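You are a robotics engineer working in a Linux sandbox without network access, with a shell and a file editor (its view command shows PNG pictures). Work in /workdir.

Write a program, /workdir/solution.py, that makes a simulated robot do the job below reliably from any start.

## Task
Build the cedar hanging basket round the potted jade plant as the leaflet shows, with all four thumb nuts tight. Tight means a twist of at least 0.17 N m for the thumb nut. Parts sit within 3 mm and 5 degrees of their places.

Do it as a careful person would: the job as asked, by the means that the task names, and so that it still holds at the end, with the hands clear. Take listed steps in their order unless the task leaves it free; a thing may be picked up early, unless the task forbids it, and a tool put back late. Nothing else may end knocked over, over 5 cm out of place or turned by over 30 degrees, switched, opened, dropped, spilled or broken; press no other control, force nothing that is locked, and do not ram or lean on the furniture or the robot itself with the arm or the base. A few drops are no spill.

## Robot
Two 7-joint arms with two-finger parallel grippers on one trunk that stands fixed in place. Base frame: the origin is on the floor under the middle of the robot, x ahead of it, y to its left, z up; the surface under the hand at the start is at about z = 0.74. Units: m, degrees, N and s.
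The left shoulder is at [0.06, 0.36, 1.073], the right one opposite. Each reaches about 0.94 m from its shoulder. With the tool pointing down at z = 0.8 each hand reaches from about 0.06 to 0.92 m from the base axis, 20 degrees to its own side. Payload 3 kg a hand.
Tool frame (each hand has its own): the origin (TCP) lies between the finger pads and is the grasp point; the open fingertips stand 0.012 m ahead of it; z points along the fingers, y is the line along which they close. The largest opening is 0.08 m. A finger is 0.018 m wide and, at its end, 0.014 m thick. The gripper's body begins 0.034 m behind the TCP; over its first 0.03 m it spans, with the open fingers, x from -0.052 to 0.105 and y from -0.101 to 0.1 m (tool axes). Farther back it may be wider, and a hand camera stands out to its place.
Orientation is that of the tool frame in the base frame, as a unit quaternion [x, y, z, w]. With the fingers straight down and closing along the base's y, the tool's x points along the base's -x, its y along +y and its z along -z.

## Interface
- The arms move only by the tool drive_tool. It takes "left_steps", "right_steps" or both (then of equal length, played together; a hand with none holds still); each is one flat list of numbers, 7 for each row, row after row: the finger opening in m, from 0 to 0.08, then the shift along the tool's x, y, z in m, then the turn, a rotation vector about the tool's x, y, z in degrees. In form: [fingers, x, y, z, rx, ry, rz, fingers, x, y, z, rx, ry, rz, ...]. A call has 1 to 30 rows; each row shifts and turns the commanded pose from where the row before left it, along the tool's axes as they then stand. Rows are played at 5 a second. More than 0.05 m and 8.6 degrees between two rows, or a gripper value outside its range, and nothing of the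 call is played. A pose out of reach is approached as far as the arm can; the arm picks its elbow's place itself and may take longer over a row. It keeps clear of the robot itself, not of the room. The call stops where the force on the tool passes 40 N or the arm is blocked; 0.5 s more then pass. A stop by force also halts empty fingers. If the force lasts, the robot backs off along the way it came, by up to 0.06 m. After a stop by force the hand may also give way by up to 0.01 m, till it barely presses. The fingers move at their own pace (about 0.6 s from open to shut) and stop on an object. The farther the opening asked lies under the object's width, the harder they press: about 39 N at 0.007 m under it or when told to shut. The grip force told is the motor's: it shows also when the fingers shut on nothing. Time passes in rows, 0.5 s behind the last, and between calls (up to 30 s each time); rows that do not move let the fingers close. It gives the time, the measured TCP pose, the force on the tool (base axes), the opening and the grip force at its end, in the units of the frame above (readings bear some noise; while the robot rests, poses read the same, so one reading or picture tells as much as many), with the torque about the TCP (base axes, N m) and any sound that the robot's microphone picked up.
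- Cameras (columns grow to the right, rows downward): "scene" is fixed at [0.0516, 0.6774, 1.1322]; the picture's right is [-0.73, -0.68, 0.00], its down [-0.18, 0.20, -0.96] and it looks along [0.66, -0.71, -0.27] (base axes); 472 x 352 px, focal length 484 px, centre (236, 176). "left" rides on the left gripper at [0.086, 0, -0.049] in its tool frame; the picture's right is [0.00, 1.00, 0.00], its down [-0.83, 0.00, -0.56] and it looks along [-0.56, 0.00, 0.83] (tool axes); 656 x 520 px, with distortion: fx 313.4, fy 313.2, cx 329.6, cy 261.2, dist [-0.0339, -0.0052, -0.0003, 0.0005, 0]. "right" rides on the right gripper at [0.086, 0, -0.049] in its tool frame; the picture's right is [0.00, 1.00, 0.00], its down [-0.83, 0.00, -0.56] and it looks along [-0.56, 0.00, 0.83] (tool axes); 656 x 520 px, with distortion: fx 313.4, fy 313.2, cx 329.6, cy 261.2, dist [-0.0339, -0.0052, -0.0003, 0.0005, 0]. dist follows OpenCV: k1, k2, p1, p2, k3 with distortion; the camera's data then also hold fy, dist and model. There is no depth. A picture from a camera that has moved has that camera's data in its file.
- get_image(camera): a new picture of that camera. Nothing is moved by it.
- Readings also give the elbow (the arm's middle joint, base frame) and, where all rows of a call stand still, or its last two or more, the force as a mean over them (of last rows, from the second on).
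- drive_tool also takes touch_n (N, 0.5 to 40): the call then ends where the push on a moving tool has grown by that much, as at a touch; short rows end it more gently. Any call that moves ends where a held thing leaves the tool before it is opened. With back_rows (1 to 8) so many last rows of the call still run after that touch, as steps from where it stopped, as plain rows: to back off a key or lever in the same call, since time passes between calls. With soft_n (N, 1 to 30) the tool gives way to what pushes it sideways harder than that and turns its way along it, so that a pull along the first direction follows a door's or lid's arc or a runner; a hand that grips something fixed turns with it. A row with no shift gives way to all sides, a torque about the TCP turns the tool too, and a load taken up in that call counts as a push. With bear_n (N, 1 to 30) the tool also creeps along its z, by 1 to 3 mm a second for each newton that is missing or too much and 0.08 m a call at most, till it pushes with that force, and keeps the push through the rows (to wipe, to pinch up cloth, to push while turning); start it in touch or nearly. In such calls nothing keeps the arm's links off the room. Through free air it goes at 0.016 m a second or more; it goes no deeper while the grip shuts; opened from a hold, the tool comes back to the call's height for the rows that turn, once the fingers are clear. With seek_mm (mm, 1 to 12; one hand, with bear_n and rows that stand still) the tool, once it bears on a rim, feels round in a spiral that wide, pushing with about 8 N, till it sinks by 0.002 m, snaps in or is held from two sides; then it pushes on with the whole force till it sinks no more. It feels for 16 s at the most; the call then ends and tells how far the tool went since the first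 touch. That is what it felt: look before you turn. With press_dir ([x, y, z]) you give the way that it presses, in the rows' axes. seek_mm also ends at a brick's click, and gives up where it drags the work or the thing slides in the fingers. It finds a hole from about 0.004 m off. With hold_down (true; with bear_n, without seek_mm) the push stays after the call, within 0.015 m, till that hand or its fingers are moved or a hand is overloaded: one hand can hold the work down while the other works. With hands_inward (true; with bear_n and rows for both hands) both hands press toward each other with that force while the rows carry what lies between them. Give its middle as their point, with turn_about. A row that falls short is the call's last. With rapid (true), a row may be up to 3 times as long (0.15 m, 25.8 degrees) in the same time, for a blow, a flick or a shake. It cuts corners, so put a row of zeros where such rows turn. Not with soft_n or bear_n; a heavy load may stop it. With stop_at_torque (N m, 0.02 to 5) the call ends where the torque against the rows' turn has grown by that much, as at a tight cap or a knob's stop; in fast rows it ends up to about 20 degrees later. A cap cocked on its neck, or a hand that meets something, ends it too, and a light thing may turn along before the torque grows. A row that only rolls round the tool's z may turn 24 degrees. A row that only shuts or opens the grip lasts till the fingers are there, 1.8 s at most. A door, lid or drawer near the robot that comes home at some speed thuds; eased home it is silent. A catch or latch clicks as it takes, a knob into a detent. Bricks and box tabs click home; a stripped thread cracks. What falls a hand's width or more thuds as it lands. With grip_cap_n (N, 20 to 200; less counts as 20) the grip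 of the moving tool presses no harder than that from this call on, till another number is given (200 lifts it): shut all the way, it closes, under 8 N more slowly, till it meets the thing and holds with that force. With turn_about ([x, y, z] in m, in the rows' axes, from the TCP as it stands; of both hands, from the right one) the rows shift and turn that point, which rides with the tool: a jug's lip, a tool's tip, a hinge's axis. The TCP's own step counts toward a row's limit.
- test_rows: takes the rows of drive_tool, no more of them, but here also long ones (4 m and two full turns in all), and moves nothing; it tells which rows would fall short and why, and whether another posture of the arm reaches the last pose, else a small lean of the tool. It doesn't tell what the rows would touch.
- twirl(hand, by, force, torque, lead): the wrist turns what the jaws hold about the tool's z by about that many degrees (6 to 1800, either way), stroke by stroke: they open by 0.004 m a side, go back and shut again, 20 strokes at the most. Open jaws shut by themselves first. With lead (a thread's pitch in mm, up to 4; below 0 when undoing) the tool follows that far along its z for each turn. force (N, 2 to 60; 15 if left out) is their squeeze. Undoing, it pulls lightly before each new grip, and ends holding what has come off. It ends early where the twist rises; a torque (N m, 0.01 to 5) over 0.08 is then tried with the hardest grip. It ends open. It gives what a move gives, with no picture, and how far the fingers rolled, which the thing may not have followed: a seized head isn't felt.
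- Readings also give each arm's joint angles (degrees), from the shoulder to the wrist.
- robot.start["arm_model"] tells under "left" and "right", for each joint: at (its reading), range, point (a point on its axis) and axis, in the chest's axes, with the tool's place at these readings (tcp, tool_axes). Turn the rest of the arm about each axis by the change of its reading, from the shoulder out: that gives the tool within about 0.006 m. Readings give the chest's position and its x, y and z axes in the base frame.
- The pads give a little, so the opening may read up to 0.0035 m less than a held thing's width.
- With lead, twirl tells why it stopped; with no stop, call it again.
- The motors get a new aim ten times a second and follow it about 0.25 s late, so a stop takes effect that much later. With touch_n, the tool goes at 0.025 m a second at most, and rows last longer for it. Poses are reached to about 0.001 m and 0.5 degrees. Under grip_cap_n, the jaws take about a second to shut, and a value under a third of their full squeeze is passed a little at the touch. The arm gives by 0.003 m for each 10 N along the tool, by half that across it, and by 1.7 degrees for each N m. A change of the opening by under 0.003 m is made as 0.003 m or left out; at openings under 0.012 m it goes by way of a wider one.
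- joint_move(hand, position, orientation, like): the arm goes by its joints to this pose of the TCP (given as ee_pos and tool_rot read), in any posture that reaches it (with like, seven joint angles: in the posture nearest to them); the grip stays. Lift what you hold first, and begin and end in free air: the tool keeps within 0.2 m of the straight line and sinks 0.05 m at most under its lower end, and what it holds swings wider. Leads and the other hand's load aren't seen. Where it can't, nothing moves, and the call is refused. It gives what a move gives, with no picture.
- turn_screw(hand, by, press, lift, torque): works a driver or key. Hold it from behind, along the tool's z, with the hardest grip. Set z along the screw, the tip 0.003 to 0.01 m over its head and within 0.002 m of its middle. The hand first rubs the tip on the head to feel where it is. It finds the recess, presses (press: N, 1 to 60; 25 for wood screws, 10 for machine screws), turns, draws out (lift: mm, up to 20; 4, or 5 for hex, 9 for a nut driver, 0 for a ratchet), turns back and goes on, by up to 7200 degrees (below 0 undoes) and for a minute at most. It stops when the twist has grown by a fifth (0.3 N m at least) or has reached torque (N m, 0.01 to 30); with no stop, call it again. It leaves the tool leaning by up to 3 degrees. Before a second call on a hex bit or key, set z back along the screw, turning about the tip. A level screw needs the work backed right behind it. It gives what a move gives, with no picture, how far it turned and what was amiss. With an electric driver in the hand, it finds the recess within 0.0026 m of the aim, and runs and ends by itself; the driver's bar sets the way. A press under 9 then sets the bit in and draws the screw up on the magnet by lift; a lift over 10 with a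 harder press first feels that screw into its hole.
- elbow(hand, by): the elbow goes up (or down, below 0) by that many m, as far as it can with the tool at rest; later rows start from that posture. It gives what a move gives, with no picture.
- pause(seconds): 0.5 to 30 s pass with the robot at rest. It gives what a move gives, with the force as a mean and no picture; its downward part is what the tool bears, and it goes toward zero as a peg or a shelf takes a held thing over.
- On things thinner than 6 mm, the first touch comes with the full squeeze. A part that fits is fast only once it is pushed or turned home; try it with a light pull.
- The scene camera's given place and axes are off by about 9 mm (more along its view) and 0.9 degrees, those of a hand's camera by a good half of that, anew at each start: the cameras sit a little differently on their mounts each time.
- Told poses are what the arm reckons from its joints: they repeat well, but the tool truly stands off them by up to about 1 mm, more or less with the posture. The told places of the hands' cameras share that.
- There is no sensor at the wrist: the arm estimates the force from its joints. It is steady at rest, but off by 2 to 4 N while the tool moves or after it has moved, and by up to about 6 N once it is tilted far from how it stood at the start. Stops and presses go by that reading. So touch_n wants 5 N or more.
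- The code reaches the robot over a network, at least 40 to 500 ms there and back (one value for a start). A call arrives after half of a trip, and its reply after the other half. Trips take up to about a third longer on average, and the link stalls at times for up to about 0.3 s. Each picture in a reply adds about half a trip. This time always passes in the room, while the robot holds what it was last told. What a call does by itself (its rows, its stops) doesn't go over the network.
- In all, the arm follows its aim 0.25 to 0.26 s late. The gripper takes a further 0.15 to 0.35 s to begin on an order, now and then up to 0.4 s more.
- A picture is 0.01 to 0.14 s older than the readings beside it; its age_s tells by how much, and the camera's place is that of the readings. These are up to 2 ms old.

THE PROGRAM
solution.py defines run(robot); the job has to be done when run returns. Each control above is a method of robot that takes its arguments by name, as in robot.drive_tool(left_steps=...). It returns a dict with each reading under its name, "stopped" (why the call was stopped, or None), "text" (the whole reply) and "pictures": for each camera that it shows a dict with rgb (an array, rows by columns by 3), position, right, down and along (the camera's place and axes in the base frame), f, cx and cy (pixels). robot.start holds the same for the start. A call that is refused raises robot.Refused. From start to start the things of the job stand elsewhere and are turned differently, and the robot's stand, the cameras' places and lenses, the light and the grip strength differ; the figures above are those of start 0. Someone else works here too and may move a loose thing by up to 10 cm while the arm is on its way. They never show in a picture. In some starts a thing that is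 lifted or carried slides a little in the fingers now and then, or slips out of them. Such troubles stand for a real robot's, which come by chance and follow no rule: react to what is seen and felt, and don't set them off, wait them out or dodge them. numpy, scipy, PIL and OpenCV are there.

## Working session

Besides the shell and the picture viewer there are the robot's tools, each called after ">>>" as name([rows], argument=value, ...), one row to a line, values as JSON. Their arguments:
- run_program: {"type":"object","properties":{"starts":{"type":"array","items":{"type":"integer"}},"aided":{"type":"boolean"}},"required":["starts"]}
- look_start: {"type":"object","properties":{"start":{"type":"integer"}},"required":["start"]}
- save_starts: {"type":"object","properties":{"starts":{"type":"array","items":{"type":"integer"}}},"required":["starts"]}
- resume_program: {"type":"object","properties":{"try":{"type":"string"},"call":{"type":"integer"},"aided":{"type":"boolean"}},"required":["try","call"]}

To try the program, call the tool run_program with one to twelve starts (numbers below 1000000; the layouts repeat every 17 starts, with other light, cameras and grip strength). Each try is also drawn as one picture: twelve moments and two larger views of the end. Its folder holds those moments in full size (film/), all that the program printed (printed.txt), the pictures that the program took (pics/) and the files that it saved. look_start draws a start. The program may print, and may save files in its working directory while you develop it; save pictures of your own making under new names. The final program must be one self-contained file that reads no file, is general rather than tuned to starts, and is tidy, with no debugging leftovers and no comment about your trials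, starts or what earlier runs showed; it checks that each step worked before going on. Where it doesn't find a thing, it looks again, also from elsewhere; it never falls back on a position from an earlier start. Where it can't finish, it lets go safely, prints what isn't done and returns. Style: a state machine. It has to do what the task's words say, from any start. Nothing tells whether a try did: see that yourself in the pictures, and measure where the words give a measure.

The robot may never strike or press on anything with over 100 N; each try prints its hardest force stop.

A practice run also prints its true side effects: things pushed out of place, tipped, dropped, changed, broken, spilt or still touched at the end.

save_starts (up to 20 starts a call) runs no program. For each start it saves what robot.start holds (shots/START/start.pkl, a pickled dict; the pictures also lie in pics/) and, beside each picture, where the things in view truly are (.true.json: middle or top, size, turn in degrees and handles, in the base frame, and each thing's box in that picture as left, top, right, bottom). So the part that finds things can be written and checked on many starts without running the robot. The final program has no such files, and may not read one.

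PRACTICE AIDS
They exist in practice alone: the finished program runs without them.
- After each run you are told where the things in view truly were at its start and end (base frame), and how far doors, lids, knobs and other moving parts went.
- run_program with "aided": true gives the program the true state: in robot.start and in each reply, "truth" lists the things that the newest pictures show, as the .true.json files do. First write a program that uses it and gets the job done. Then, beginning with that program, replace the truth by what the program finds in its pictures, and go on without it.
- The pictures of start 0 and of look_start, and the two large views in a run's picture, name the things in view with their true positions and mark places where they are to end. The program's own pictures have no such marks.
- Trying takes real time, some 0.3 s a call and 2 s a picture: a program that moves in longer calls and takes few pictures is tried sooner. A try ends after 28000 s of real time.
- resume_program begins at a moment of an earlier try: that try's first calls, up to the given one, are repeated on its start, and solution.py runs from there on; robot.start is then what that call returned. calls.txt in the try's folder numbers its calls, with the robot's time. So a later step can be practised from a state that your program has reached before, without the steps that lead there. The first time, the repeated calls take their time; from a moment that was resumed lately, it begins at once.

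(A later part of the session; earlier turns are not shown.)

```bash
cd /workdir; cat src/17_calib.py src/18_find.py src/20_arm.py
```

```text
# ---------------------------------------------------------------- calibrating a hand's camera on the holes in the parts

def measure_holes(view, guesses):
    """Middles of the level, round holes near these points, and whether there is one."""
    middles_, spokes = np.array(guesses, float).reshape(-1, 3), circle(UP, 24)
    radii = np.arange(0.0012, 0.0063, 0.0002)
    terms = np.c_[spokes[:, :2], np.ones(len(spokes))]
    for _ in range(4):
        pixels = view.project(middles_[:, None, None] + spokes[:, None] * radii[:, None]).reshape(-1, len(radii), 2)
        profile = view.sample("red", pixels).reshape(-1, len(spokes), len(radii))
        rise = np.maximum(np.diff(profile), 0) ** 3 + 1e-6
        rim = (rise * (radii[1:] - 0.0001)).sum(-1) / rise.sum(-1)
        solution = rim @ np.linalg.pinv(terms).T
        middles_[:, :2] += solution[:, :2]
    inner, outer = profile[..., 0], profile[..., -6]
    shown = view.sample("open", pixels[:, -1].reshape(-1, len(spokes), 2)).min(1) > 0.99
    ringed = np.maximum(*(view.sample(name, pixels[:, -6].reshape(-1, len(spokes), 2)) for name in ("wood", "brass")))
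    good = (shown & (ringed.mean(1) > 0.7) & (outer > 1.25 * inner + 8).all(1) & (np.abs(solution[:, 2] - 0.0035) < 0.001)
            & ((rim - solution @ terms.T).std(1) < 0.0003))
    return middles_, good


def holes_in(view, z):
    """Pixels of all the holes that a view shows at about the height z."""
    red = view.map("red")
    around = cv2.GaussianBlur(red, (0, 0), 4.5)
    dark = (around - cv2.GaussianBlur(red, (0, 0), 1.6)) / (around + 10)
    coloured = cv2.blur(np.maximum(view.map("wood"), view.map("brass")), (13, 13)) > 0.4
    rows, columns = np.nonzero((dark > 0.12) & (dark >= cv2.dilate(dark, np.ones((7, 7)))) & coloured)
    points = view.on_plane(np.c_[columns, rows], z)
    points = points[np.linalg.norm(points - view.camera.p, axis=1) < 0.55]
    points, good = measure_holes(view, points)
    return view.project(points[good])


def meet(eyes, rays, labels):
    """For each label, the point nearest to its rays."""
    across = np.eye(3) - rays[:, :, None] * rays[:, None]
    normal, target = np.zeros((labels.max() + 1, 3, 3)), np.zeros((labels.max() + 1, 3, 1))
    np.add.at(normal, labels, across)
    np.add.at(target, labels, across @ eyes[..., None])
    return np.linalg.solve(normal + 1e-9 * np.eye(3), target)[..., 0]


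def sight_lines(views, pixels):
    eyes = np.vstack([np.tile(view.camera.p, (len(own), 1)) for view, own in zip(views, pixels)])
    return eyes, unit(np.vstack([view.rays(own) for view, own in zip(views, pixels)]))


def rough_mount(lens, views, z):
    """Shifts the mount so that the holes of all views fall together. Returns their places, or None."""
    pixels = [holes_in(view, z) for view in views]
    owner = np.repeat(np.arange(len(views)), [len(own) for own in pixels])
    eyes, rays = sight_lines(views, pixels)
    points = eyes + rays * (z - eyes[:, 2:]) / rays[:, 2:]
    axes = np.array([view.tool.R for view in views])[owner]
    slopes = axes - (rays / rays[:, 2:])[:, :, None] * axes[:, 2:]
    a, b = np.nonzero((owner[:, None] < owner) & (np.linalg.norm(points[:, None] - points, axis=2) < 0.08))
    shifts = np.stack(np.meshgrid(*[np.arange(-0.03, 0.031, 0.003)] * 3), -1).reshape(-1, 3)
    votes = [np.exp(-((points[a] - points[b] + (slopes[a] - slopes[b]) @ shift) ** 2).sum(1) / 0.005 ** 2).sum()
             for shift in shifts]
    shift = shifts[np.argmax(votes)]
    points = points + slopes @ shift
    places = []
    while len(points):
        near = np.linalg.norm(points[:, None] - points, axis=2) < 0.008
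        group = near[near.sum(1).argmax()]
        if group.sum() >= 3:
            places.append(points[group].mean(0))
        points = points[~group]
    if len(places) < 5:
        return None
    lens.mount = lens.mount.shifted(shift)
    return np.array(places)


def calibrate(lens, views, level):
    """Finds the camera's true mount. Returns the height of the table, or None if the views don't suffice."""
    lens.balance_on(views)
    for view in views:
        view.maps.clear()
    told = lens.mount
    places = rough_mount(lens, views, level + SLAT_SIDE - 0.001)
    if places is None:
        return None
    for _ in range(3):
        measured = [measure_holes(view, places) for view in views]
        seen = np.array([good for _, good in measured])
        seen &= seen.sum(0) >= 3
        if seen.any(0).sum() < 5:
            lens.mount = told
            return None
        pixels = [view.project(points[good]) for view, (points, _), good in zip(views, measured, seen)]
        labels, start = np.nonzero(seen)[1], lens.mount

        def misses(twist):
            lens.mount = start.nudged(twist)
            eyes, rays = sight_lines(views, pixels)
            return (np.cross(unit(meet(eyes, rays, labels)[labels] - eyes), rays) * views[0].focal[0]).ravel()

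        miss = misses(least_squares(misses, np.zeros(6), x_scale=0.001, loss="cauchy", f_scale=0.2).x)
        places = meet(*sight_lines(views, pixels), labels)[np.unique(labels)]
    if np.percentile(np.abs(miss), 80) > 0.5:
        lens.mount = told
        return None
    heights = np.sort(places[:, 2])
    return float(np.median(heights[heights > np.percentile(heights, 75) - 0.002])) - SLAT_SIDE


# ---------------------------------------------------------------- finding things in a set of views

CELL = 0.0025
NEAREST = 0.35                        # nothing is put down nearer to the robot than this
LEAFLET_LEAN = 0.45                   # the leaflet leans back by at least this much for each metre of height
GRID = np.stack(np.meshgrid(np.arange(0.24, 1.06, CELL), np.arange(-0.72, 0.56, CELL), indexing="ij"), -1)


def stencil(shape, yaw, heights, growth=0.0):
    """A grid mask of what a shape fills between two heights, round its origin."""
    half = int((np.abs(shape.cloud[:, :2]).max() * 1.5 + growth) / CELL) + 2
    mask = np.zeros((2 * half + 1,) * 2, np.uint8)
    for part in shape.solids:
        points = part.surface() @ spin("z", yaw).T
        points = points[(points[:, 2] >= heights[0]) & (points[:, 2] <= heights[1])]
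        if len(points):
            cv2.fillConvexPoly(mask, cv2.convexHull(np.rint(points[:, 1::-1] / CELL + half).astype(np.int32)), 1)
    return grown(mask, growth)


def grown(mask, by):
    size = 2 * int(round(abs(by) / CELL)) + 1
    operation = cv2.dilate if by > 0 else cv2.erode
    return operation(mask.astype(np.uint8), cv2.getStructuringElement(cv2.MORPH_ELLIPSE, (size, size))) > 0


def footprint(things, growth):
    mask = np.zeros(GRID.shape[:2], np.uint8)
    for thing in things:
        cells = np.rint((thing.cloud[:, :2] - GRID[0, 0]) / CELL).astype(np.int32)
        cv2.fillConvexPoly(mask, cv2.convexHull(cells[:, ::-1].copy()), 1)
    return grown(mask, growth)


class Finder:
    """Lays the views over each other on level planes, and finds the things where they agree."""

    def __init__(self, views, level):
        self.views, self.level = views, level

    def counts(self, height, *names):
        """For each cell of a plane, how many views show each of these materials there."""
        points = np.dstack([GRID[::2, ::2], np.full(GRID[::2, ::2].shape[:2], self.level + height)])
        fine = np.indices(GRID.shape[:2], np.float32)[::-1] / 2
        sums = np.zeros((len(names),) + GRID.shape[:2], np.float32)
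        for view in self.views:
            near = np.linalg.norm(points - view.camera.p, axis=2, keepdims=True) < 0.62
            coarse = np.dstack([view.project(points), near]).astype(np.float32)
            pixels = cv2.remap(coarse, *fine, cv2.INTER_LINEAR, borderMode=cv2.BORDER_REPLICATE)
            shown = view.sample("open", pixels) * pixels[..., 2]
            sums += [shown * view.sample(name, pixels) for name in names]
        return sums

    def evidence(self, height, name):
        """Near one where views see the material and none sees the table."""
        hits, misses = self.counts(height, name, "table")
        return hits / (hits + 3 * misses + 0.7)

    def candidates(self, layers, shape, yaws, least, apart, count):
        """Level poses at which the shape's slices, each given as (map, heights), fit best."""
        best, best_yaw = np.full(GRID.shape[:2], -1.0, np.float32), np.zeros(GRID.shape[:2])
        for yaw in yaws:
            score = 0
            for values, heights in layers:
                inside = stencil(shape, yaw, heights)
                border = grown(inside, 0.0075) & ~grown(inside, 0.0025)
                kernel = inside / inside.sum() - 0.6 * border / border.sum()
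                score = score + cv2.filter2D(values, -1, kernel.astype(np.float32)) / len(layers)
            best_yaw[score > best] = yaw
            best = np.maximum(best, score)
        poses = []
        while len(poses) < count and best.max() > least:
            cell = np.unravel_index(best.argmax(), best.shape)
            poses.append(flat_pose(*GRID[cell], self.level - shape.low[2], best_yaw[cell]))
            best[np.linalg.norm(GRID - GRID[cell], axis=2) < apart] = -1
        return poses

    def tried(self, shape, pose, scene, give=ON_TABLE):
        """A thing fitted from this pose on, and how well it fits."""
        thing = Thing(shape, pose)
        share, count = fit(thing, best_views(thing, self.views), scene, give, (0.008, 0.004, 0.002))
        return (share if count > 20 else 0.0), thing

    def best(self, shape, poses, scene, least):
        share, thing = max([self.tried(shape, pose, scene) for pose in poses] + [(0.0, None)], key=lambda pair: pair[0])
        return thing if share > least else None

    def floor(self, scene):
        layers = [(self.evidence(RAIL_TOP - 0.002, "wood"), (0.02, RAIL_TOP)), (self.evidence(0.008, "wood"), (0, 0.02))]
        poses = self.candidates(layers, FLOOR, np.arange(0, 180, 4.0), 0.15, 0.04, 3)
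        return self.best(FLOOR, [pose @ flat_pose(0, 0, 0, yaw) for pose in poses for yaw in (0, 90)], scene, 0.5)

    def plant(self, scene, wanted):
        layers = [(self.evidence(z, "green"), (z - 0.012, z + 0.012)) for z in (0.025, 0.055)]
        plant = self.best(PLANT, self.candidates(layers, PLANT, [0.0], 0.15, 0.04, 4), scene, 0.5)
        if plant:
            offsets = GRID - plant.pose.p[:2]
            weight = sum(self.evidence(z, "green") ** 4 for z in (0.115, 0.13, 0.145))
            weight *= np.linalg.norm(offsets, axis=2) < 0.06
            spread = (weight * (offsets[..., 0] + 1j * offsets[..., 1]) ** 2).sum()
            plant.pose = Pose(plant.pose.p, spin("z", np.degrees(np.angle(spread)) / 2 - 90))
        return [plant] if plant else []

    def hanger(self, scene, wanted):
        layers = []
        for z in (0.002, 0.025, 0.05):
            hits, seen = self.counts(z, "wire", "open")
            layers.append((hits / (seen + 1.5), (z - 0.006, z + 0.006)))
        hanger = self.best(HANGER, self.candidates(layers, HANGER, np.arange(0, 90, 2.0), 0.01, 0.02, 5), scene, 0.45)
        if hanger:
            turned = [hanger.pose @ flat_pose(0, 0, 0, yaw) for yaw in (0, 90)]
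            loop = np.array([part.a for part in HANGER.solids if part.material == "loop"])
            hanger.pose = max(turned, key=lambda pose: sum(view.at("wire", pose(loop)).sum() for view in self.views))
        return [hanger] if hanger else []

    def several(self, shape, layers, yaws, scene, wanted):
        found = []
        for pose in self.candidates(layers, shape, yaws, 0.2, 0.012, 8 * wanted):
            taken = footprint(scene + found, -0.003)
            if len(found) < wanted and (taken & footprint([Thing(shape, pose)], 0)).sum() < 30 * shape.radius / 0.1:
                thing = self.best(shape, [pose], scene + found, 0.55)
                found += [thing] if thing else []
        return found

    def slats(self, scene, wanted):
        wood = self.evidence(SLAT_SIDE - 0.001, "wood") * ~footprint([t for t in scene if t.shape is FLOOR], 0.004)
        return self.several(SLAT, [(wood, (-1, 1))], np.arange(0, 180, 2.0), scene, wanted)

    def nuts(self, scene, wanted):
        return self.several(NUT, [(self.evidence(0.012, "brass"), (-1, 1))], [0.0], scene, wanted)

    def confirms(self, thing, scene, give):
        share, fitted = self.tried(thing.shape, thing.pose, [other for other in scene if other is not thing], give)
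        if share > 0.5:
            thing.pose = fitted.pose
        return share > 0.5

    def kit(self, known):
        """All parts that the views show. Those known from before are first looked for where they were."""
        things = [thing for thing in known if not thing.loose or self.confirms(thing, known, ON_TABLE if thing.pose.tilt < 1 else ANYHOW)]
        floor = next((thing for thing in things if thing.shape is FLOOR), None)
        if floor is None or not self.confirms(floor, things, ON_TABLE):
            found = self.floor([thing for thing in things if thing.loose])
            if found is None:
                return [thing for thing in things if thing.loose]
            if floor is None:
                things.append(found)
            else:
                floor.pose = flat_pose(*found.pose.p, floor.pose.yaw + wrap(found.pose.yaw - floor.pose.yaw, 180))
        for shape, search in ((PLANT, self.plant), (HANGER, self.hanger), (SLAT, self.slats), (NUT, self.nuts)):
            wanted = KIT[shape] - sum(thing.shape is shape for thing in things)
            things += search(things, wanted) if wanted else []
        return things

    def surroundings(self, things):
        """The cells of the table that are free for the job, and points on the walls of all that is not part of it."""
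        table, white, seen = self.counts(0.0, "table", "white", "open")
        own = footprint(things, 0.008)
        leaflet = grown(grown(grown((white > 0.45 * seen + 0.2) & ~own, -0.0075), 0.0575), -0.05)
        other = grown(grown((table < 0.25 * seen + 0.3) & ~own & ~grown(leaflet, 0.03), -0.015), 0.015)
        for z in (0.1, 0.15, 0.2, 0.25):
            green, seen = self.counts(z, "green", "open")
            leaves = (green > 0.75 * seen) & (seen > 2.5) & ~footprint([t for t in things if t.shape is PLANT], 0.05)
            other |= grown(grown(leaves, -0.005), 0.005)
        points = []
        for mask, lean in ((leaflet, LEAFLET_LEAN), (other, 0.0)):
            wall = GRID[::3, ::3][(mask & ~grown(mask, -0.0075) & (GRID[..., 0] > NEAREST))[::3, ::3]]
            points += [np.c_[wall + (lean * z, 0), np.full(len(wall), self.level + z)] for z in np.arange(0.005, 0.28, 0.01)]
        return ~leaflet & ~other & (GRID[..., 0] > NEAREST), np.vstack(points)


# ---------------------------------------------------------------- arms

class Trouble(Exception):
    """A step did not work; the state machine looks again and retries."""


Posture = namedtuple("Posture", "spare bend roll wrist")


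class Chain:
    """Reach and wrist range of one arm, from the model that the robot tells."""

    def __init__(self, model, chest):
        points = chest(np.array(model["point"], float))
        axes = unit(np.array(model["axis"], float)) @ chest.R.T
        tool = chest @ Pose(model["tcp"], np.array(model["tool_axes"], float).T)
        self.shoulder = points[1]
        self.upper = np.linalg.norm(points[3] - points[1])
        self.fore = np.linalg.norm(points[5] - points[3])
        self.kink = np.arccos(abs(axes[4] @ unit(points[5] - points[3])))
        wrist = tool.inverse()(points[5])
        self.length, self.crank = -wrist[2], np.linalg.norm(wrist[:2])
        self.sense = np.sign(axes[6] @ tool.R[:, 2])
        self.zero = model["at"][6] + self.sense * bearing(wrist)
        self.bend_range, self.roll_range = np.array(model["range"][5:], float)

    def posture(self, pose):
        """With the elbow up: the spare reach, the angles of the last two joints, and the wrist's frame."""
        z = pose.R[:, 2]
        flange = pose.p - self.length * z
        left = heading(bearing(flange - self.shoulder) + 90)
        outward = unit(cross(z, left))
        wrist = flange - self.crank * outward
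        span = np.linalg.norm(wrist - self.shoulder)
        line = (wrist - self.shoulder) / span
        dip = np.arccos(min((span ** 2 + self.fore ** 2 - self.upper ** 2) / (2 * span * self.fore), 1)) + self.kink
        forearm = np.cos(dip) * line + np.sin(dip) * cross(left, line)
        hinge = cross(outward, z)
        back = unit(forearm @ hinge * hinge - forearm)
        middle = self.roll_range.mean()
        return Posture(spare=min(self.upper + self.fore - span, span - 0.2),
                       bend=np.degrees(np.arctan2(forearm @ outward, forearm @ z)),
                       roll=middle + wrap(self.zero - self.sense * bearing(-outward @ pose.R) - middle),
                       wrist=Pose(wrist, np.stack([back, cross(hinge, back), hinge], 1)))

    def reaches(self, pose, spare=0.012, play=12.0):
        posture = self.posture(pose)
        return (posture.spare >= spare and posture.bend >= self.bend_range[0] + play
                and self.roll_range[0] + play <= posture.roll <= self.roll_range[1] - play)

    def within(self, pose, spare=0.008):
        """The pose itself, or drawn toward the shoulder if it lies too far out."""
        inward = at_height(self.shoulder - pose.p, 0)
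        for _ in range(4 * (inward @ inward > 0.25)):
            lack = spare - self.posture(pose).spare
            if lack <= 0:
                break
            pose = pose.shifted((lack + 0.001) * unit(inward))
        return pose

    def path(self, a, b, step=0.04, turn=8.0):
        """Poses from a to b: as straight as the reach allows, and turning the way round that the wrist allows."""
        swing = b.R @ a.R.T
        yaw = np.degrees(np.arctan2(swing[1, 0] - swing[0, 1], swing[0, 0] + swing[1, 1]))
        wanted = (wrap(bearing(b.p - self.shoulder) - bearing(a.p - self.shoulder))
                  - self.sense * (self.posture(b).roll - self.posture(a).roll))
        if a.gap(b)[1] > 20:
            yaw = wanted + wrap(yaw - wanted)
        lean = rotvec(spin("z", -yaw) @ swing)
        angle = np.hypot(yaw, np.degrees(np.linalg.norm(lean)))
        n = int(max(1, np.ceil(np.linalg.norm(b.p - a.p) / step), np.ceil(angle / turn)))
        way = [Pose(a.p + (b.p - a.p) * t, spin("z", yaw * t) @ rotation(lean * t) @ a.R) for t in np.arange(1, n) / n]
        poses = [a]
        for pose in [self.within(pose) for pose in way] + [b]:
            last, parts = poses[-1], int(np.linalg.norm(pose.p - poses[-1].p) / (step + 0.005)) + 1
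            poses += [last.nudged(last.twist_to(pose) * (i + 1) / parts) for i in range(parts)]
        return poses[1:]


class Arm:
    """One arm: its readings, its commanded pose, its gripper and its camera."""

    def __init__(self, robot, name):
        self.robot, self.name = robot, name
        self.side = 1.0 if name == "left" else -1.0
        start = robot.start
        chest = Pose(start["chest position"], np.array(start["chest axes"], float).T)
        self.chain = Chain(start["arm_model"][name], chest)
        self.read(start)
        self.aim = self.pose
        self.opening = min(self.width, OPEN)
        self.lens = Lens(start["pictures"][name], self.pose)
        self.parking = Pose([0.36, 0.46 * self.side, 1.15], DOWN)
        self.load = None

    def read(self, reply):
        own = self.name + "_"
        self.pose = Pose(reply[own + "ee_pos"], Rotation.from_quat(reply[own + "tool_rot"]).as_matrix())
        self.force = np.array(reply[own + "contact_force"], float)
        self.torque = np.array(reply[own + "torque"], float)
        self.width = reply[own + "grip_width"]
        self.elbow = np.array(reply[own + "elbow"], float)
        self.stopped = reply["stopped"]

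    def play(self, script, **options):
        """Plays a row for each pose or new opening of the fingers. Returns False if the robot stopped on the way."""
        for first in range(0, len(script), 30):
            rows, last = [], self.aim
            for entry in script[first:first + 30]:
                pose, self.opening = (entry, self.opening) if isinstance(entry, Pose) else (last, entry)
                step = last.inverse() @ pose
                rows += [self.opening, *step.p, *np.degrees(rotvec(step.R))]
                last = pose
            self.read(self.robot.drive_tool(**{self.name + "_steps": [float(v) for v in rows]}, **options))
            self.aim = last
            if self.stopped:
                self.aim = self.pose
                return False
        return True

    def move(self, *goals, step=0.04, turn=8.0, rest=0, **options):
        """Moves straight from goal to goal, with a still row at each corner and `rest` of them at the end."""
        poses, last = [], self.aim
        for goal in goals:
            if last.gap(goal)[0] > 1e-5 or last.gap(goal)[1] > 1e-3:
                poses += poses[-1:] + self.chain.path(last, goal, step, turn)
            last = goal
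        return self.play(poses + [last] * rest, **options)

    def go(self, *goals, **options):
        """Moves through free air and comes to rest."""
        if not self.move(*goals, rest=3, **options):
            raise Trouble("the %s hand was stopped: %s" % (self.name, self.stopped))
        self.aim = self.pose
        if self.pose.gap(goals[-1])[0] > 0.012:
            raise Trouble("the %s hand fell short" % self.name)

    def raise_elbow(self):
        """The elbow wanders sideways as the arm moves about; this sets it upright again."""
        shoulder = self.chain.shoulder
        if abs((self.elbow - shoulder) @ heading(bearing(self.chain.posture(self.pose).wrist.p - shoulder) + 90)) > 0.04:
            self.read(self.robot.elbow(hand=self.name, by=0.2))

    def jaws(self, opening):
        self.play([opening] * 2)

    def look(self):
        picture = self.robot.get_image(camera=self.name)["pictures"][self.name]
        view = View(picture, self.pose, self.width, self.lens)
        self.pose = view.tool
        return view
```

```bash
cd /workdir; cat src/22_room.py src/24_grips.py src/26_world.py
```

```text
# ---------------------------------------------------------------- room for the hand

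class Hull:
    """Boxes (low and high corner), or the upright cylinders in them, that want a margin of free room."""

    def __init__(self, boxes, margin, rounded=False):
        low, high = np.moveaxis(np.array(boxes, float), 1, 0)
        self.middles, self.halves, self.rounded = (low + high) / 2, (high - low) / 2 + margin, rounded
        self.corners = (self.middles + self.halves * (2 * np.array(list(np.ndindex(2, 2, 2)))[:, None] - 1)).reshape(-1, 3)
        self.middle = (self.corners.min(0) + self.corners.max(0)) / 2
        self.radius = np.linalg.norm(self.corners - self.middle, axis=1).max()

    def gaps(self, points):
        offsets = np.abs(points[:, None] - self.middles)
        if self.rounded:
            offsets[..., 0] = offsets[..., 1] = np.hypot(offsets[..., 0], offsets[..., 1])
        return (offsets - self.halves).max(2).min(1)


# In the tool's frame: the gripper's body, the box and the camera on it, and the last two links.
PALM = Hull([((-0.021, -0.102, -0.075), (0.021, 0.102, -0.034)), ((-0.033, -0.102, -0.105), (0.033, 0.102, -0.075)),
             ((-0.053, -0.018, -0.079), (-0.02, 0.018, -0.045)), ((0.02, -0.012, -0.105), (0.05, 0.012, -0.083)),
             ((0.05, -0.012, -0.095), (0.075, 0.012, -0.07)), ((0.071, -0.016, -0.09), (0.113, 0.016, -0.059)),
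             ((0.08, -0.016, -0.06), (0.103, 0.016, -0.05))], 0.003)
FLANGE = Hull([((-0.044, -0.044, -0.265), (0.044, 0.044, -0.105)), ((-0.088, -0.088, -0.155), (0.088, 0.088, -0.113)),
               ((-0.056, -0.056, -0.265), (0.056, 0.056, -0.155))], 0.005, rounded=True)
# In the wrist's frame: x toward the elbow, z along the wrist's hinge to the arm's left.
WRIST = Hull([((-0.055, -0.055, -0.045), (0.055, 0.055, 0.13))], 0.01, rounded=True)
FOREARM = Hull([((0, -0.055, 0.03), (0.12, 0.055, 0.13)), ((0.12, -0.055, -0.055), (0.22, 0.055, 0.1)),
                ((0.22, -0.06, -0.06), (0.39, 0.06, 0.06))], 0.01)


def hand_hulls(tool, opening):
    """The frames and hulls of a hand at a tool pose."""
    return [(tool, Hull(finger_boxes(opening), 0.001)), (tool, PALM), (tool, FLANGE)]


def arm_hulls(arm, tool, opening):
    wrist = arm.chain.posture(tool).wrist
    return hand_hulls(tool, opening) + [(wrist, WRIST), (wrist, FOREARM)]


def thing_hull(shape, pose, margin=0.0):
    """A thing's box, with a margin at its sides."""
    return [(pose, Hull([(shape.low - (margin, margin, -0.004), shape.high + (margin, margin, 0))], 0.0))]


class Room:
    """The points of some things and of the fixed surroundings, above a table."""
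    SIGHT = 0.03

    def __init__(self, things, fixed, level):
        clouds = [thing.cloud for thing in things] + [fixed]
        self.things, self.level = things, level
        self.points = np.vstack(clouds)
        self.squares = (self.points ** 2).sum(1)
        self.owners = np.repeat(np.arange(len(clouds)), [len(cloud) for cloud in clouds])

    def gaps(self, hulls):
        """The gap from the hulls to each thing, then to the fixed surroundings, then to the table."""
        gaps = np.full(len(self.things) + 2, self.SIGHT)
        for frame, hull in hulls:
            middle = frame(hull.middle)
            near = self.squares - 2 * self.points @ middle + middle @ middle < (hull.radius + self.SIGHT) ** 2
            np.minimum.at(gaps, self.owners[near], hull.gaps((self.points[near] - frame.p) @ frame.R))
            gaps[-1] = min(gaps[-1], frame(hull.corners)[:, 2].min() - self.level)
        return gaps

    def clear(self, hulls, margin=0.0):
        gaps = self.gaps(hulls)
        return gaps[:-1].min() > margin and gaps[-1] > 0

    def in_the_way(self, hulls, margin=0.0):
        """The loose things that the hulls meet; None if they meet what can't be moved."""
        gaps = self.gaps(hulls)
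        met = [thing for thing, gap in zip(self.things, gaps) if gap <= margin]
        return met if gaps[-2] > margin and gaps[-1] > 0 and all(thing.loose for thing in met) else None


# ---------------------------------------------------------------- seats and ways to take hold

HOVER = 0.06                          # the hand looks from this far above a grip
NUT_PITCH = -10.0                     # the hand leans away from the hanger by this much at a nut


def slat_seat(layer, side):
    turn = spin("z", 90 * (layer % 2))
    return Pose(turn @ (0, side * ROD_OFFSET, RAIL_TOP + (layer + 0.5) * SLAT_SIDE), turn)


# Where the parts belong in the floor's frame, in the leaflet's order.
SEATS = {SLAT: [slat_seat(layer, side) for layer in range(3) for side in (-1, 1)],
         PLANT: [Pose(BOARD_TOP * UP)],
         HANGER: [Pose(STACK_TOP * UP)],
         NUT: [Pose(corner + (STACK_TOP + EYE_THICKNESS + NUT_HEIGHT / 2) * UP) for corner in CORNERS]}


class Use(Enum):
    BUILD = "held so that it can be built in"
    CARRY = "held so that it can be put elsewhere"
    SLIDE = "gripped and slid over the table"
    RAKE = "drawn nearer by the fingertips behind it"


# The tool's pose in the thing's frame, the opening on the way there, the width once shut, and a cost.
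Grip = namedtuple("Grip", "use pose opening width cost")


def slat_grips():
    for yaw, pitch, along, opening in product((0, 180), (15, 0, 30), (0, 0.03, -0.03, 0.06, -0.06, -0.08), (0.032, 0.025)):
        use = Use.BUILD if pitch == 15 and along == 0 else Use.CARRY
        pose = Pose((along - 0.004) * heading(yaw) + 0.0065 * UP, tool_axes(yaw, pitch))
        yield Grip(use, pose, opening, SLAT_SIDE, 3 * abs(along) + abs(pitch - 15) / 150 - 10 * opening)
    for yaw, pitch, along in product((90, 270), (35, -30, 45), (0, 0.03, -0.03, 0.055, -0.055, 0.08, -0.08)):
        axes = tool_axes(yaw + 180 * (pitch < 0), pitch)
        edge = np.array([along, 0, SLAT_SIDE / 2]) - SLAT_SIDE / 2 * heading(yaw)
        pose = Pose(edge + axes @ (0.0115 * np.sign(pitch), 0, -0.004), axes)
        yield Grip(Use.RAKE, pose, float(np.clip(0.16 - 2 * abs(along), 0.0, 0.06)), None, 6 * abs(along))


def nut_grips():
    for yaw, pitch in product(range(0, 360, 20), (NUT_PITCH, 20)):
        use = Use.BUILD if pitch == NUT_PITCH else Use.CARRY
        yield Grip(use, Pose(0.009 * UP, tool_axes(yaw, pitch)), 0.035, 0.0245, abs(pitch) / 100)


def plant_grips():
    for yaw, pitch in product((90, 270), (0, 12)):
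        yield Grip(Use.BUILD, Pose(0.129 * UP, tool_axes(yaw, pitch)), 0.04, 0.0165, pitch / 50)


def hanger_grips():
    for yaw, pitch in product((0, 180), (0, 12, 24)):
        axes = tool_axes(yaw, pitch)
        yield Grip(Use.BUILD, Pose(0.2245 * UP - 0.009 * axes[:, 2], axes), 0.03, 0.0046, pitch / 100)
    for yaw, pitch in product(range(0, 360, 15), (50, 60)):
        yield Grip(Use.CARRY, Pose(0.195 * UP, tool_axes(yaw, pitch)), 0.06, 0.026, pitch / 100)


def bar_grips(bar):
    """Grips for sliding the basket by one of its rails or slats, given by its pose in the floor's frame."""
    for yaw, along, pitch in product((0, 180), (0, 0.03, 0.045, -0.045), (0, 15)):
        pose = bar @ Pose(along * heading(yaw) + 0.0105 * UP, tool_axes(yaw, pitch))
        yield Grip(Use.SLIDE, pose, 0.032, SLAT_SIDE, abs(along) + pitch / 100)


def fitting(shape, grips):
    """Those grips in which the hand clears the thing itself."""
    room = Room([], shape.cloud, shape.low[2])
    return [grip for grip in grips if room.clear(hand_hulls(grip.pose, grip.opening))]


GRIPS = {shape: fitting(shape, grips()) for shape, grips in
         ((SLAT, slat_grips), (NUT, nut_grips), (PLANT, plant_grips), (HANGER, hanger_grips))}
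RAILS = [flat_pose(side * ROD_OFFSET, 0, RAIL_TOP - SLAT_SIDE / 2, 90) for side in (-1, 1)]


# ---------------------------------------------------------------- planning

# A thing's way to a goal pose in one grip, and the loose things that have to go first.
Move = namedtuple("Move", "arm thing grip goal blockers")


class Stroke(namedtuple("Stroke", "arm low high")):
    """The yaws between which an arm's hand can turn at a rod without meeting the hanger."""

    @property
    def width(self):
        return self.high - self.low


# Turned like this and standing about here, the basket offers each rod to one of the arms.
NUT_SITE = flat_pose(0.54, -0.04, 0, -33)
LEAST_STROKE = 70
UPPER_WORKS = np.vstack([SEATS[shape][0](shape.cloud) for shape in (PLANT, HANGER)])
WHOLE_BASKET = np.vstack([UPPER_WORKS, FLOOR.cloud] + [seat(SLAT.cloud) for seat in SEATS[SLAT]])


class World:
    """Where everything is, and what the hands can do there."""

    def __init__(self, arms, level, things, free, fixed):
        self.arms, self.level, self.things, self.free, self.fixed = arms, level, things, free, fixed
        self.floor = next(thing for thing in things if thing.shape is FLOOR)
        self.goal, self.tight = None, []

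    def loose(self, shape):
        return [thing for thing in self.things if thing.shape is shape and thing.loose]

    @property
    def standing(self):
        return [thing for thing in self.things if thing.base not in self.arms]

    def built(self, shape=None):
        return [thing for thing in self.things if thing.base is self.floor and shape in (None, thing.shape)]

    def open_seats(self, shape):
        """The seats that are next for a kind of part."""
        seats = [seat for seat in SEATS[shape] if all(seat.gap(thing.place)[0] > 0.016 for thing in self.built(shape))]
        return [seat for seat in seats if seat.p[2] < seats[0].p[2] + 0.001]

    def settle(self, part):
        """Counts a part as built in if it sits in an open seat."""
        place = self.floor.pose.inverse() @ part.pose
        for seat in self.open_seats(part.shape):
            if place.gap(seat)[0] < 0.0022 and place.tilt < 3.0 and abs(wrap(place.yaw - seat.yaw, 180)) < 3.0:
                part.base, part.place = self.floor, flat_pose(*place.p[:2], seat.p[2], place.yaw)
        return not part.loose

    def room(self, *without):
        return Room([thing for thing in self.things if thing not in without], self.fixed, self.level)

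    def access(self, arm, tool, opening, room, margin=0.0):
        """The loose things in the hand's way down to a pose; None if it can't go there."""
        if not (arm.chain.reaches(tool) and arm.chain.reaches(tool.raised(HOVER))):
            return None
        hulls = arm_hulls(arm, tool, opening) + [hull for z in (0.02, 0.05) for hull in hand_hulls(tool.raised(z), opening)]
        return room.in_the_way(hulls, margin)

    def route(self, arm, goal):
        """Corners of a way up, across and down to a tool pose, as low as it is clear."""
        room, chain = self.room(arm.load), arm.chain

        def clear(tool, margin):
            hulls = arm_hulls(arm, tool, max(arm.opening, arm.width))
            hulls += thing_hull(arm.load.shape, tool @ arm.load.place, 0.004) if arm.load else []
            return chain.reaches(tool, 0.003, 3.0) and room.clear(hulls, margin)

        for margin in (0.012, 0.003, -0.001):
            ends = [arm.aim, goal]
            for z in np.arange(min(arm.aim.p[2], goal.p[2]), 1.26, 0.015):
                higher = [end.raised(max(0.0, z - end.p[2])) for end in ends]
                ends = [new if chain.reaches(new, 0.008, 3.0) else old for new, old in zip(higher, ends)]
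                way = [ends[0]] + chain.path(*ends, 0.02, 6.0)
                if all(clear(tool, margin) for tool in way[::4] + way):
                    return ends + [goal]
        raise Trouble("no clear way for the %s hand" % arm.name)

    # ------------------------------------------------------------ single moves

    def strain(self, arm, tool):
        posture = arm.chain.posture(tool)
        return 3 * max(0.0, 0.08 - posture.spare) + abs(posture.roll - arm.chain.roll_range.mean()) / 1500

    def grips(self, thing, uses):
        """The ways to reach for a thing where it is, as (cost, arm, grip)."""
        found = [(grip.cost + self.strain(arm, thing.pose @ grip.pose), arm, grip)
                 for grip in GRIPS[thing.shape] if grip.use in uses
                 for arm in self.arms if arm.chain.reaches(thing.pose @ grip.pose)]
        return sorted(found, key=lambda entry: entry[0])

    def transfer(self, things, goals, uses):
        """The best move of one of the things to one of the poses that goals(arm, grip) gives, or None."""
        options = []
        for thing in things:
            for cost, arm, grip in self.grips(thing, uses):
                options += [(cost + self.strain(arm, goal @ grip.pose) + thing.pose.gap(goal)[0] + thing.pose.gap(goal)[1] / 900,
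                             Move(arm, thing, grip, goal, None)) for goal in goals(arm, grip) if arm.chain.reaches(goal @ grip.pose)]
        options.sort(key=lambda option: option[0])
        rooms, best = {}, None
        for margin in (0.0015, 0.0):
            for _, move in options:
                if move.thing not in rooms:
                    rooms[move.thing] = self.room(move.thing)
                blockers = []
                for pose in (move.thing.pose, move.goal):
                    met = self.access(move.arm, pose @ move.grip.pose, move.grip.opening, rooms[move.thing], margin)
                    blockers = None if met is None else blockers + [thing for thing in met if thing not in blockers]
                    if blockers is None or best and len(blockers) >= len(best.blockers):
                        break
                else:
                    best = move._replace(blockers=blockers)
                    if not blockers:
                        return best
        return best

    def spots(self, thing, kept):
        """Poses for a thing on the bare table outside the cells `kept`, the nearest first."""
        taken = ~self.free | kept | footprint([Thing(FLOOR, self.goal or self.floor.pose)], 0.11 if thing.shape.tall else 0.03)
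        for other in self.things:
            if other is not thing:
                wide = thing.shape.tall and other.shape.tall or PLANT in (thing.shape, other.shape)
                taken = taken | footprint([other], 0.05 if wide else 0.028)
        found = []
        for turn in {SLAT: range(-90, 91, 30), HANGER: (-30, 0, 30), PLANT: (-45, 0, 45, 90)}.get(thing.shape, (0,)):
            yaw = thing.pose.yaw + turn
            outline = stencil(thing.shape, yaw, (-1, 1), 0.005).astype(np.float32)
            overlap = cv2.filter2D(taken.astype(np.float32), -1, outline)
            for x, y in GRID[::12, ::12][overlap[::12, ::12] < 0.5]:
                pose = flat_pose(x, y, self.level - thing.shape.low[2], yaw)
                far = [np.linalg.norm((pose.p - arm.chain.shoulder)[:2]) > 0.76 for arm in self.arms]
                if not all(far):
                    found.append((np.linalg.norm(pose.p - thing.pose.p) + abs(turn) / 1000 + 0.08 * any(far), pose))
        return [pose for _, pose in sorted(found, key=lambda entry: entry[0])]

    def holds(self, thing, uses, room, count=8):
        """The cheapest few (arm, grip) that nothing hinders."""
        found = []
        for margin in (0.0015, 0.0):
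            for _, arm, grip in self.grips(thing, uses):
                if len(found) < count and self.access(arm, thing.pose @ grip.pose, grip.opening, room, margin) == []:
                    found.append((arm, grip))
            if found:
                break
        return found

    def shift(self, thing, kept, good=None):
        """A move of a thing to the nearest good spot outside the cells `kept`, or None."""
        holds, room = self.holds(thing, (Use.BUILD, Use.CARRY), self.room(thing)), self.later_room(thing)
        good = good or (lambda pose: self.holds(Thing(thing.shape, pose), (Use.BUILD,), room, 1))
        for spot in self.spots(thing, kept)[:400] if holds else []:
            for arm, grip in holds:
                if self.access(arm, spot @ grip.pose, grip.opening + 0.006, room, 0.003) == []:
                    if good(spot):
                        return Move(arm, thing, grip, spot, [])
                    break
        return None

    def rake(self, thing, good=lambda pose: True):
        """A move that draws a slat nearer, to the first good place or else as far as it goes; or None."""
        room, best = self.room(thing), None
        for arm, grip in self.holds(thing, (Use.RAKE,), room, 4):
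            way = unit(at_height(-(thing.pose @ grip.pose).R[:, 2], 0))
            if way @ unit(arm.chain.shoulder - thing.pose.p) < 0.3:
                continue
            for length in np.arange(0.01, 0.13, 0.01):
                goal = thing.pose.shifted(length * way)
                if self.access(arm, goal @ grip.pose, grip.opening, room) != [] or not room.clear(thing_hull(SLAT, goal, 0.015 * (length > 0.02))):
                    break
                if length > 0.025 and good(goal.shifted(-0.01 * way)):
                    return Move(arm, thing, grip, goal, [])
                if length > 0.045 and (best is None or best.grip is grip and length < 0.075):
                    best = Move(arm, thing, grip, goal, [])
        return best

    def make_way(self, blockers, kept):
        """A move that gets one of these things out of the cells `kept`, or else frees one of them; or None."""
        for thing in sorted(blockers, key=lambda thing: thing.pose.p[0]):
            move = self.shift(thing, kept)
            if move:
                return move
        for thing in blockers:
            blocked = self.transfer([thing], lambda arm, grip: [thing.pose], (Use.BUILD, Use.CARRY))
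            for other in blocked.blockers if blocked else []:
                move = self.shift(other, kept | around(thing.pose.p, 0.14))
                if move:
                    return move
        return next(filter(None, map(self.rake, blockers)), None)

    def toward(self, things, goals):
        """The next move toward building one of the things in: that move itself, or one that prepares it."""
        direct = self.transfer(things, goals, (Use.BUILD,))
        if direct and not direct.blockers:
            return direct, True
        if direct:
            kept = around((direct.thing.pose @ direct.grip.pose).p, 0.13) | around(direct.goal.p, 0.13)
            move = self.make_way(direct.blockers, kept)
            if move:
                return move, False
        for thing in sorted(things, key=lambda thing: thing.pose.p[0]):
            def good(pose):
                old, thing.pose = thing.pose, pose
                move = self.transfer([thing], goals, (Use.BUILD,))
                thing.pose = old
                return move and not move.blockers

            raked = self.rake(thing, good)
            move = raked if raked and good(raked.goal) else self.shift(thing, False, good) or raked
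            if move:
                return move, False
        move = self.make_way(things, around(self.floor.pose.p, 0.15))
        if move is None:
            raise Trouble("no way to take the %s" % things[0].shape.name)
        return move, False

    def nut_goals(self, seat, strokes):
        """The nut is set on its rod halfway through a stroke."""
        tools = {stroke.arm: Pose(self.floor.pose(seat.p), tool_axes(stroke.low + stroke.width / 2, NUT_PITCH)) for stroke in strokes}
        return lambda arm, grip: [Pose(tools[arm].p, tools[arm].R @ grip.pose.R.T)] if arm in tools else []

    def seat_goals(self, shape):
        poses = [self.floor.pose @ seat @ flat_pose(0, 0, 0, yaw) for seat in self.open_seats(shape) for yaw in (0, 180)]
        return lambda arm, grip: poses

    # ------------------------------------------------------------ where the basket has to stand

    def strokes(self, floor, seat):
        """For each arm its widest stroke at a rod of the whole basket, with the floor at the pose `floor`."""
        room = Room([], np.vstack([self.fixed, floor(UPPER_WORKS)]), self.level)
        nut = floor(seat.p)
        for arm in self.arms:
            best, low = Stroke(arm, 0, 0), None
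            for yaw in bearing(floor.p - nut) + np.arange(-70, 71, 5.0):
                tools = [Pose(nut + z * UP, tool_axes(yaw, NUT_PITCH)) for z in (0.009, 0.035)]
                if all(arm.chain.reaches(tool) and room.clear(arm_hulls(arm, tool, 0.035)[1:]) for tool in tools):
                    low = yaw if low is None else low
                    best = Stroke(arm, low, yaw) if yaw - low > best.width else best
                else:
                    low = None
            yield best

    def workable(self, floor, least=LEAST_STROKE):
        """Whether all nuts can be turned with the floor at this pose."""
        return all(any(stroke.width >= least for stroke in self.strokes(floor, seat)) for seat in SEATS[NUT])

    def next_rod(self):
        """The seat of a nut that is hardest to work at, and the strokes that are good there."""
        choices = []
        for seat in self.open_seats(NUT):
            strokes = list(self.strokes(self.floor.pose, seat))
            widest = max(stroke.width for stroke in strokes)
            strokes = [stroke for stroke in strokes if stroke.width >= min(widest, 100)]
            choices.append(((len(strokes), widest), seat, strokes))
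        return min(choices, key=lambda choice: choice[0])[1:]

    def later_room(self, thing):
        """The room round a thing once the whole basket stands at its site."""
        others = [other for other in self.things if other is not thing]
        return Room(others, np.vstack([self.fixed, (self.goal or self.floor.pose)(WHOLE_BASKET)]), self.level)

    def tidy(self, kept=False):
        """A move that puts aside a thing that the whole basket would keep the hands from, or None."""
        site = self.goal or self.floor.pose
        empty, room = Room([], np.empty((0, 3)), self.level), Room([], site(WHOLE_BASKET), self.level)
        stranded = [thing for thing in self.things if thing.loose and np.linalg.norm(thing.pose.p - site.p) < 0.27
                    and self.holds(thing, (Use.BUILD,), empty, 1) and not self.holds(thing, (Use.BUILD,), room, 1)]
        return next(filter(None, (self.shift(thing, kept) for thing in stranded)), None)

    def sweep(self, goal):
        """The floor's poses on its way to a goal: toward the robot, then sideways, then round."""
        start = self.floor.pose
        corners = [start, Pose([goal.p[0], *start.p[1:]], start.R), Pose(goal.p, start.R), goal]
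        poses = [start]
        for a, b in zip(corners, corners[1:]):
            count = int(max(a.gap(b)[0] / 0.03, a.gap(b)[1] / 6)) + 1
            poses += [a.nudged(a.twist_to(b) * (i + 1) / count) for i in range(count)]
        return poses

    def slide(self, goal):
        """A move that slides the basket to a goal, or None."""
        bars = [thing.place for thing in self.built(SLAT)] or RAILS
        grips = [grip for bar in bars if bar.p[2] > max(bar.p[2] for bar in bars) - 0.01 for grip in bar_grips(bar)]
        whole, others = self.room(), self.room(self.floor, *self.built())
        poses = self.sweep(goal)
        swept = others.in_the_way([hull for pose in poses[1:] for hull in thing_hull(FLOOR, pose, 0.006)])
        options = [(grip.cost + self.strain(arm, self.floor.pose @ grip.pose) + self.strain(arm, goal @ grip.pose), arm, grip)
                   for grip in grips for arm in self.arms if swept is not None]
        best = None
        for _, arm, grip in sorted(options, key=lambda option: option[0]):
            met = [self.access(arm, pose @ grip.pose, grip.opening, others if i else whole) for i, pose in enumerate(poses[::2] + [goal])]
            rolls = [arm.chain.posture(pose @ grip.pose).roll for pose in poses]
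            if None not in met and np.ptp(rolls) < 150:
                blockers = list(dict.fromkeys(sum(met, swept)))
                if best is None or len(blockers) < len(best.blockers):
                    best = Move(arm, self.floor, grip, goal, blockers)
                if len(blockers) == len(swept):
                    break
        return best

    def toward_site(self):
        """The next move toward getting the basket to a workable place."""
        self.goal = self.goal or self.site()
        move = self.slide(self.goal)
        kept = footprint([Thing(FLOOR, pose) for pose in self.sweep(self.goal)], 0.015)
        if move and move.blockers:
            tools = [around((pose @ move.grip.pose).p, 0.12) for pose in (self.floor.pose, self.goal)]
            tall = any(thing.shape.tall for thing in move.blockers)
            move = self.make_way(move.blockers, kept | np.any(tools, 0) if tall else kept)
        elif move:
            move = self.tidy(kept) or move
        if move is None:
            self.goal = None
            raise Trouble("no way to bring the basket within reach")
        return move

    def site(self):
        """The workable pose for the floor that takes the least moving of things."""
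        start, others = self.floor.pose, self.room(self.floor, *self.built())
        options = []
        for dx, dy, turn in product(np.arange(-0.04, 0.07, 0.02), np.arange(-0.08, 0.07, 0.02), (-5, 0, 5)):
            goal = flat_pose(*NUT_SITE.p[:2] + (dx, dy), self.level, start.yaw + wrap(NUT_SITE.yaw - start.yaw, 90) + turn)
            hulls = [hull for pose in self.sweep(goal)[1:] for hull in thing_hull(FLOOR, pose, 0.006)]
            met = others.in_the_way(hulls + thing_hull(FLOOR, goal, 0.045))
            if met is not None:
                near = sum(thing.shape.tall and np.linalg.norm(thing.pose.p - goal.p) < 0.22 for thing in others.things)
                options.append((len(met) + near + 4 * np.hypot(dx, dy) + abs(turn) / 50, goal))
        options.sort(key=lambda option: option[0])
        for least in (LEAST_STROKE + 20, LEAST_STROKE + 5):
            for _, goal in options:
                if self.workable(goal, least) and self.slide(goal):
                    return goal
        raise Trouble("no place for the basket")


def around(point, radius):
    return np.linalg.norm(GRID - point[:2], axis=2) < radius
```

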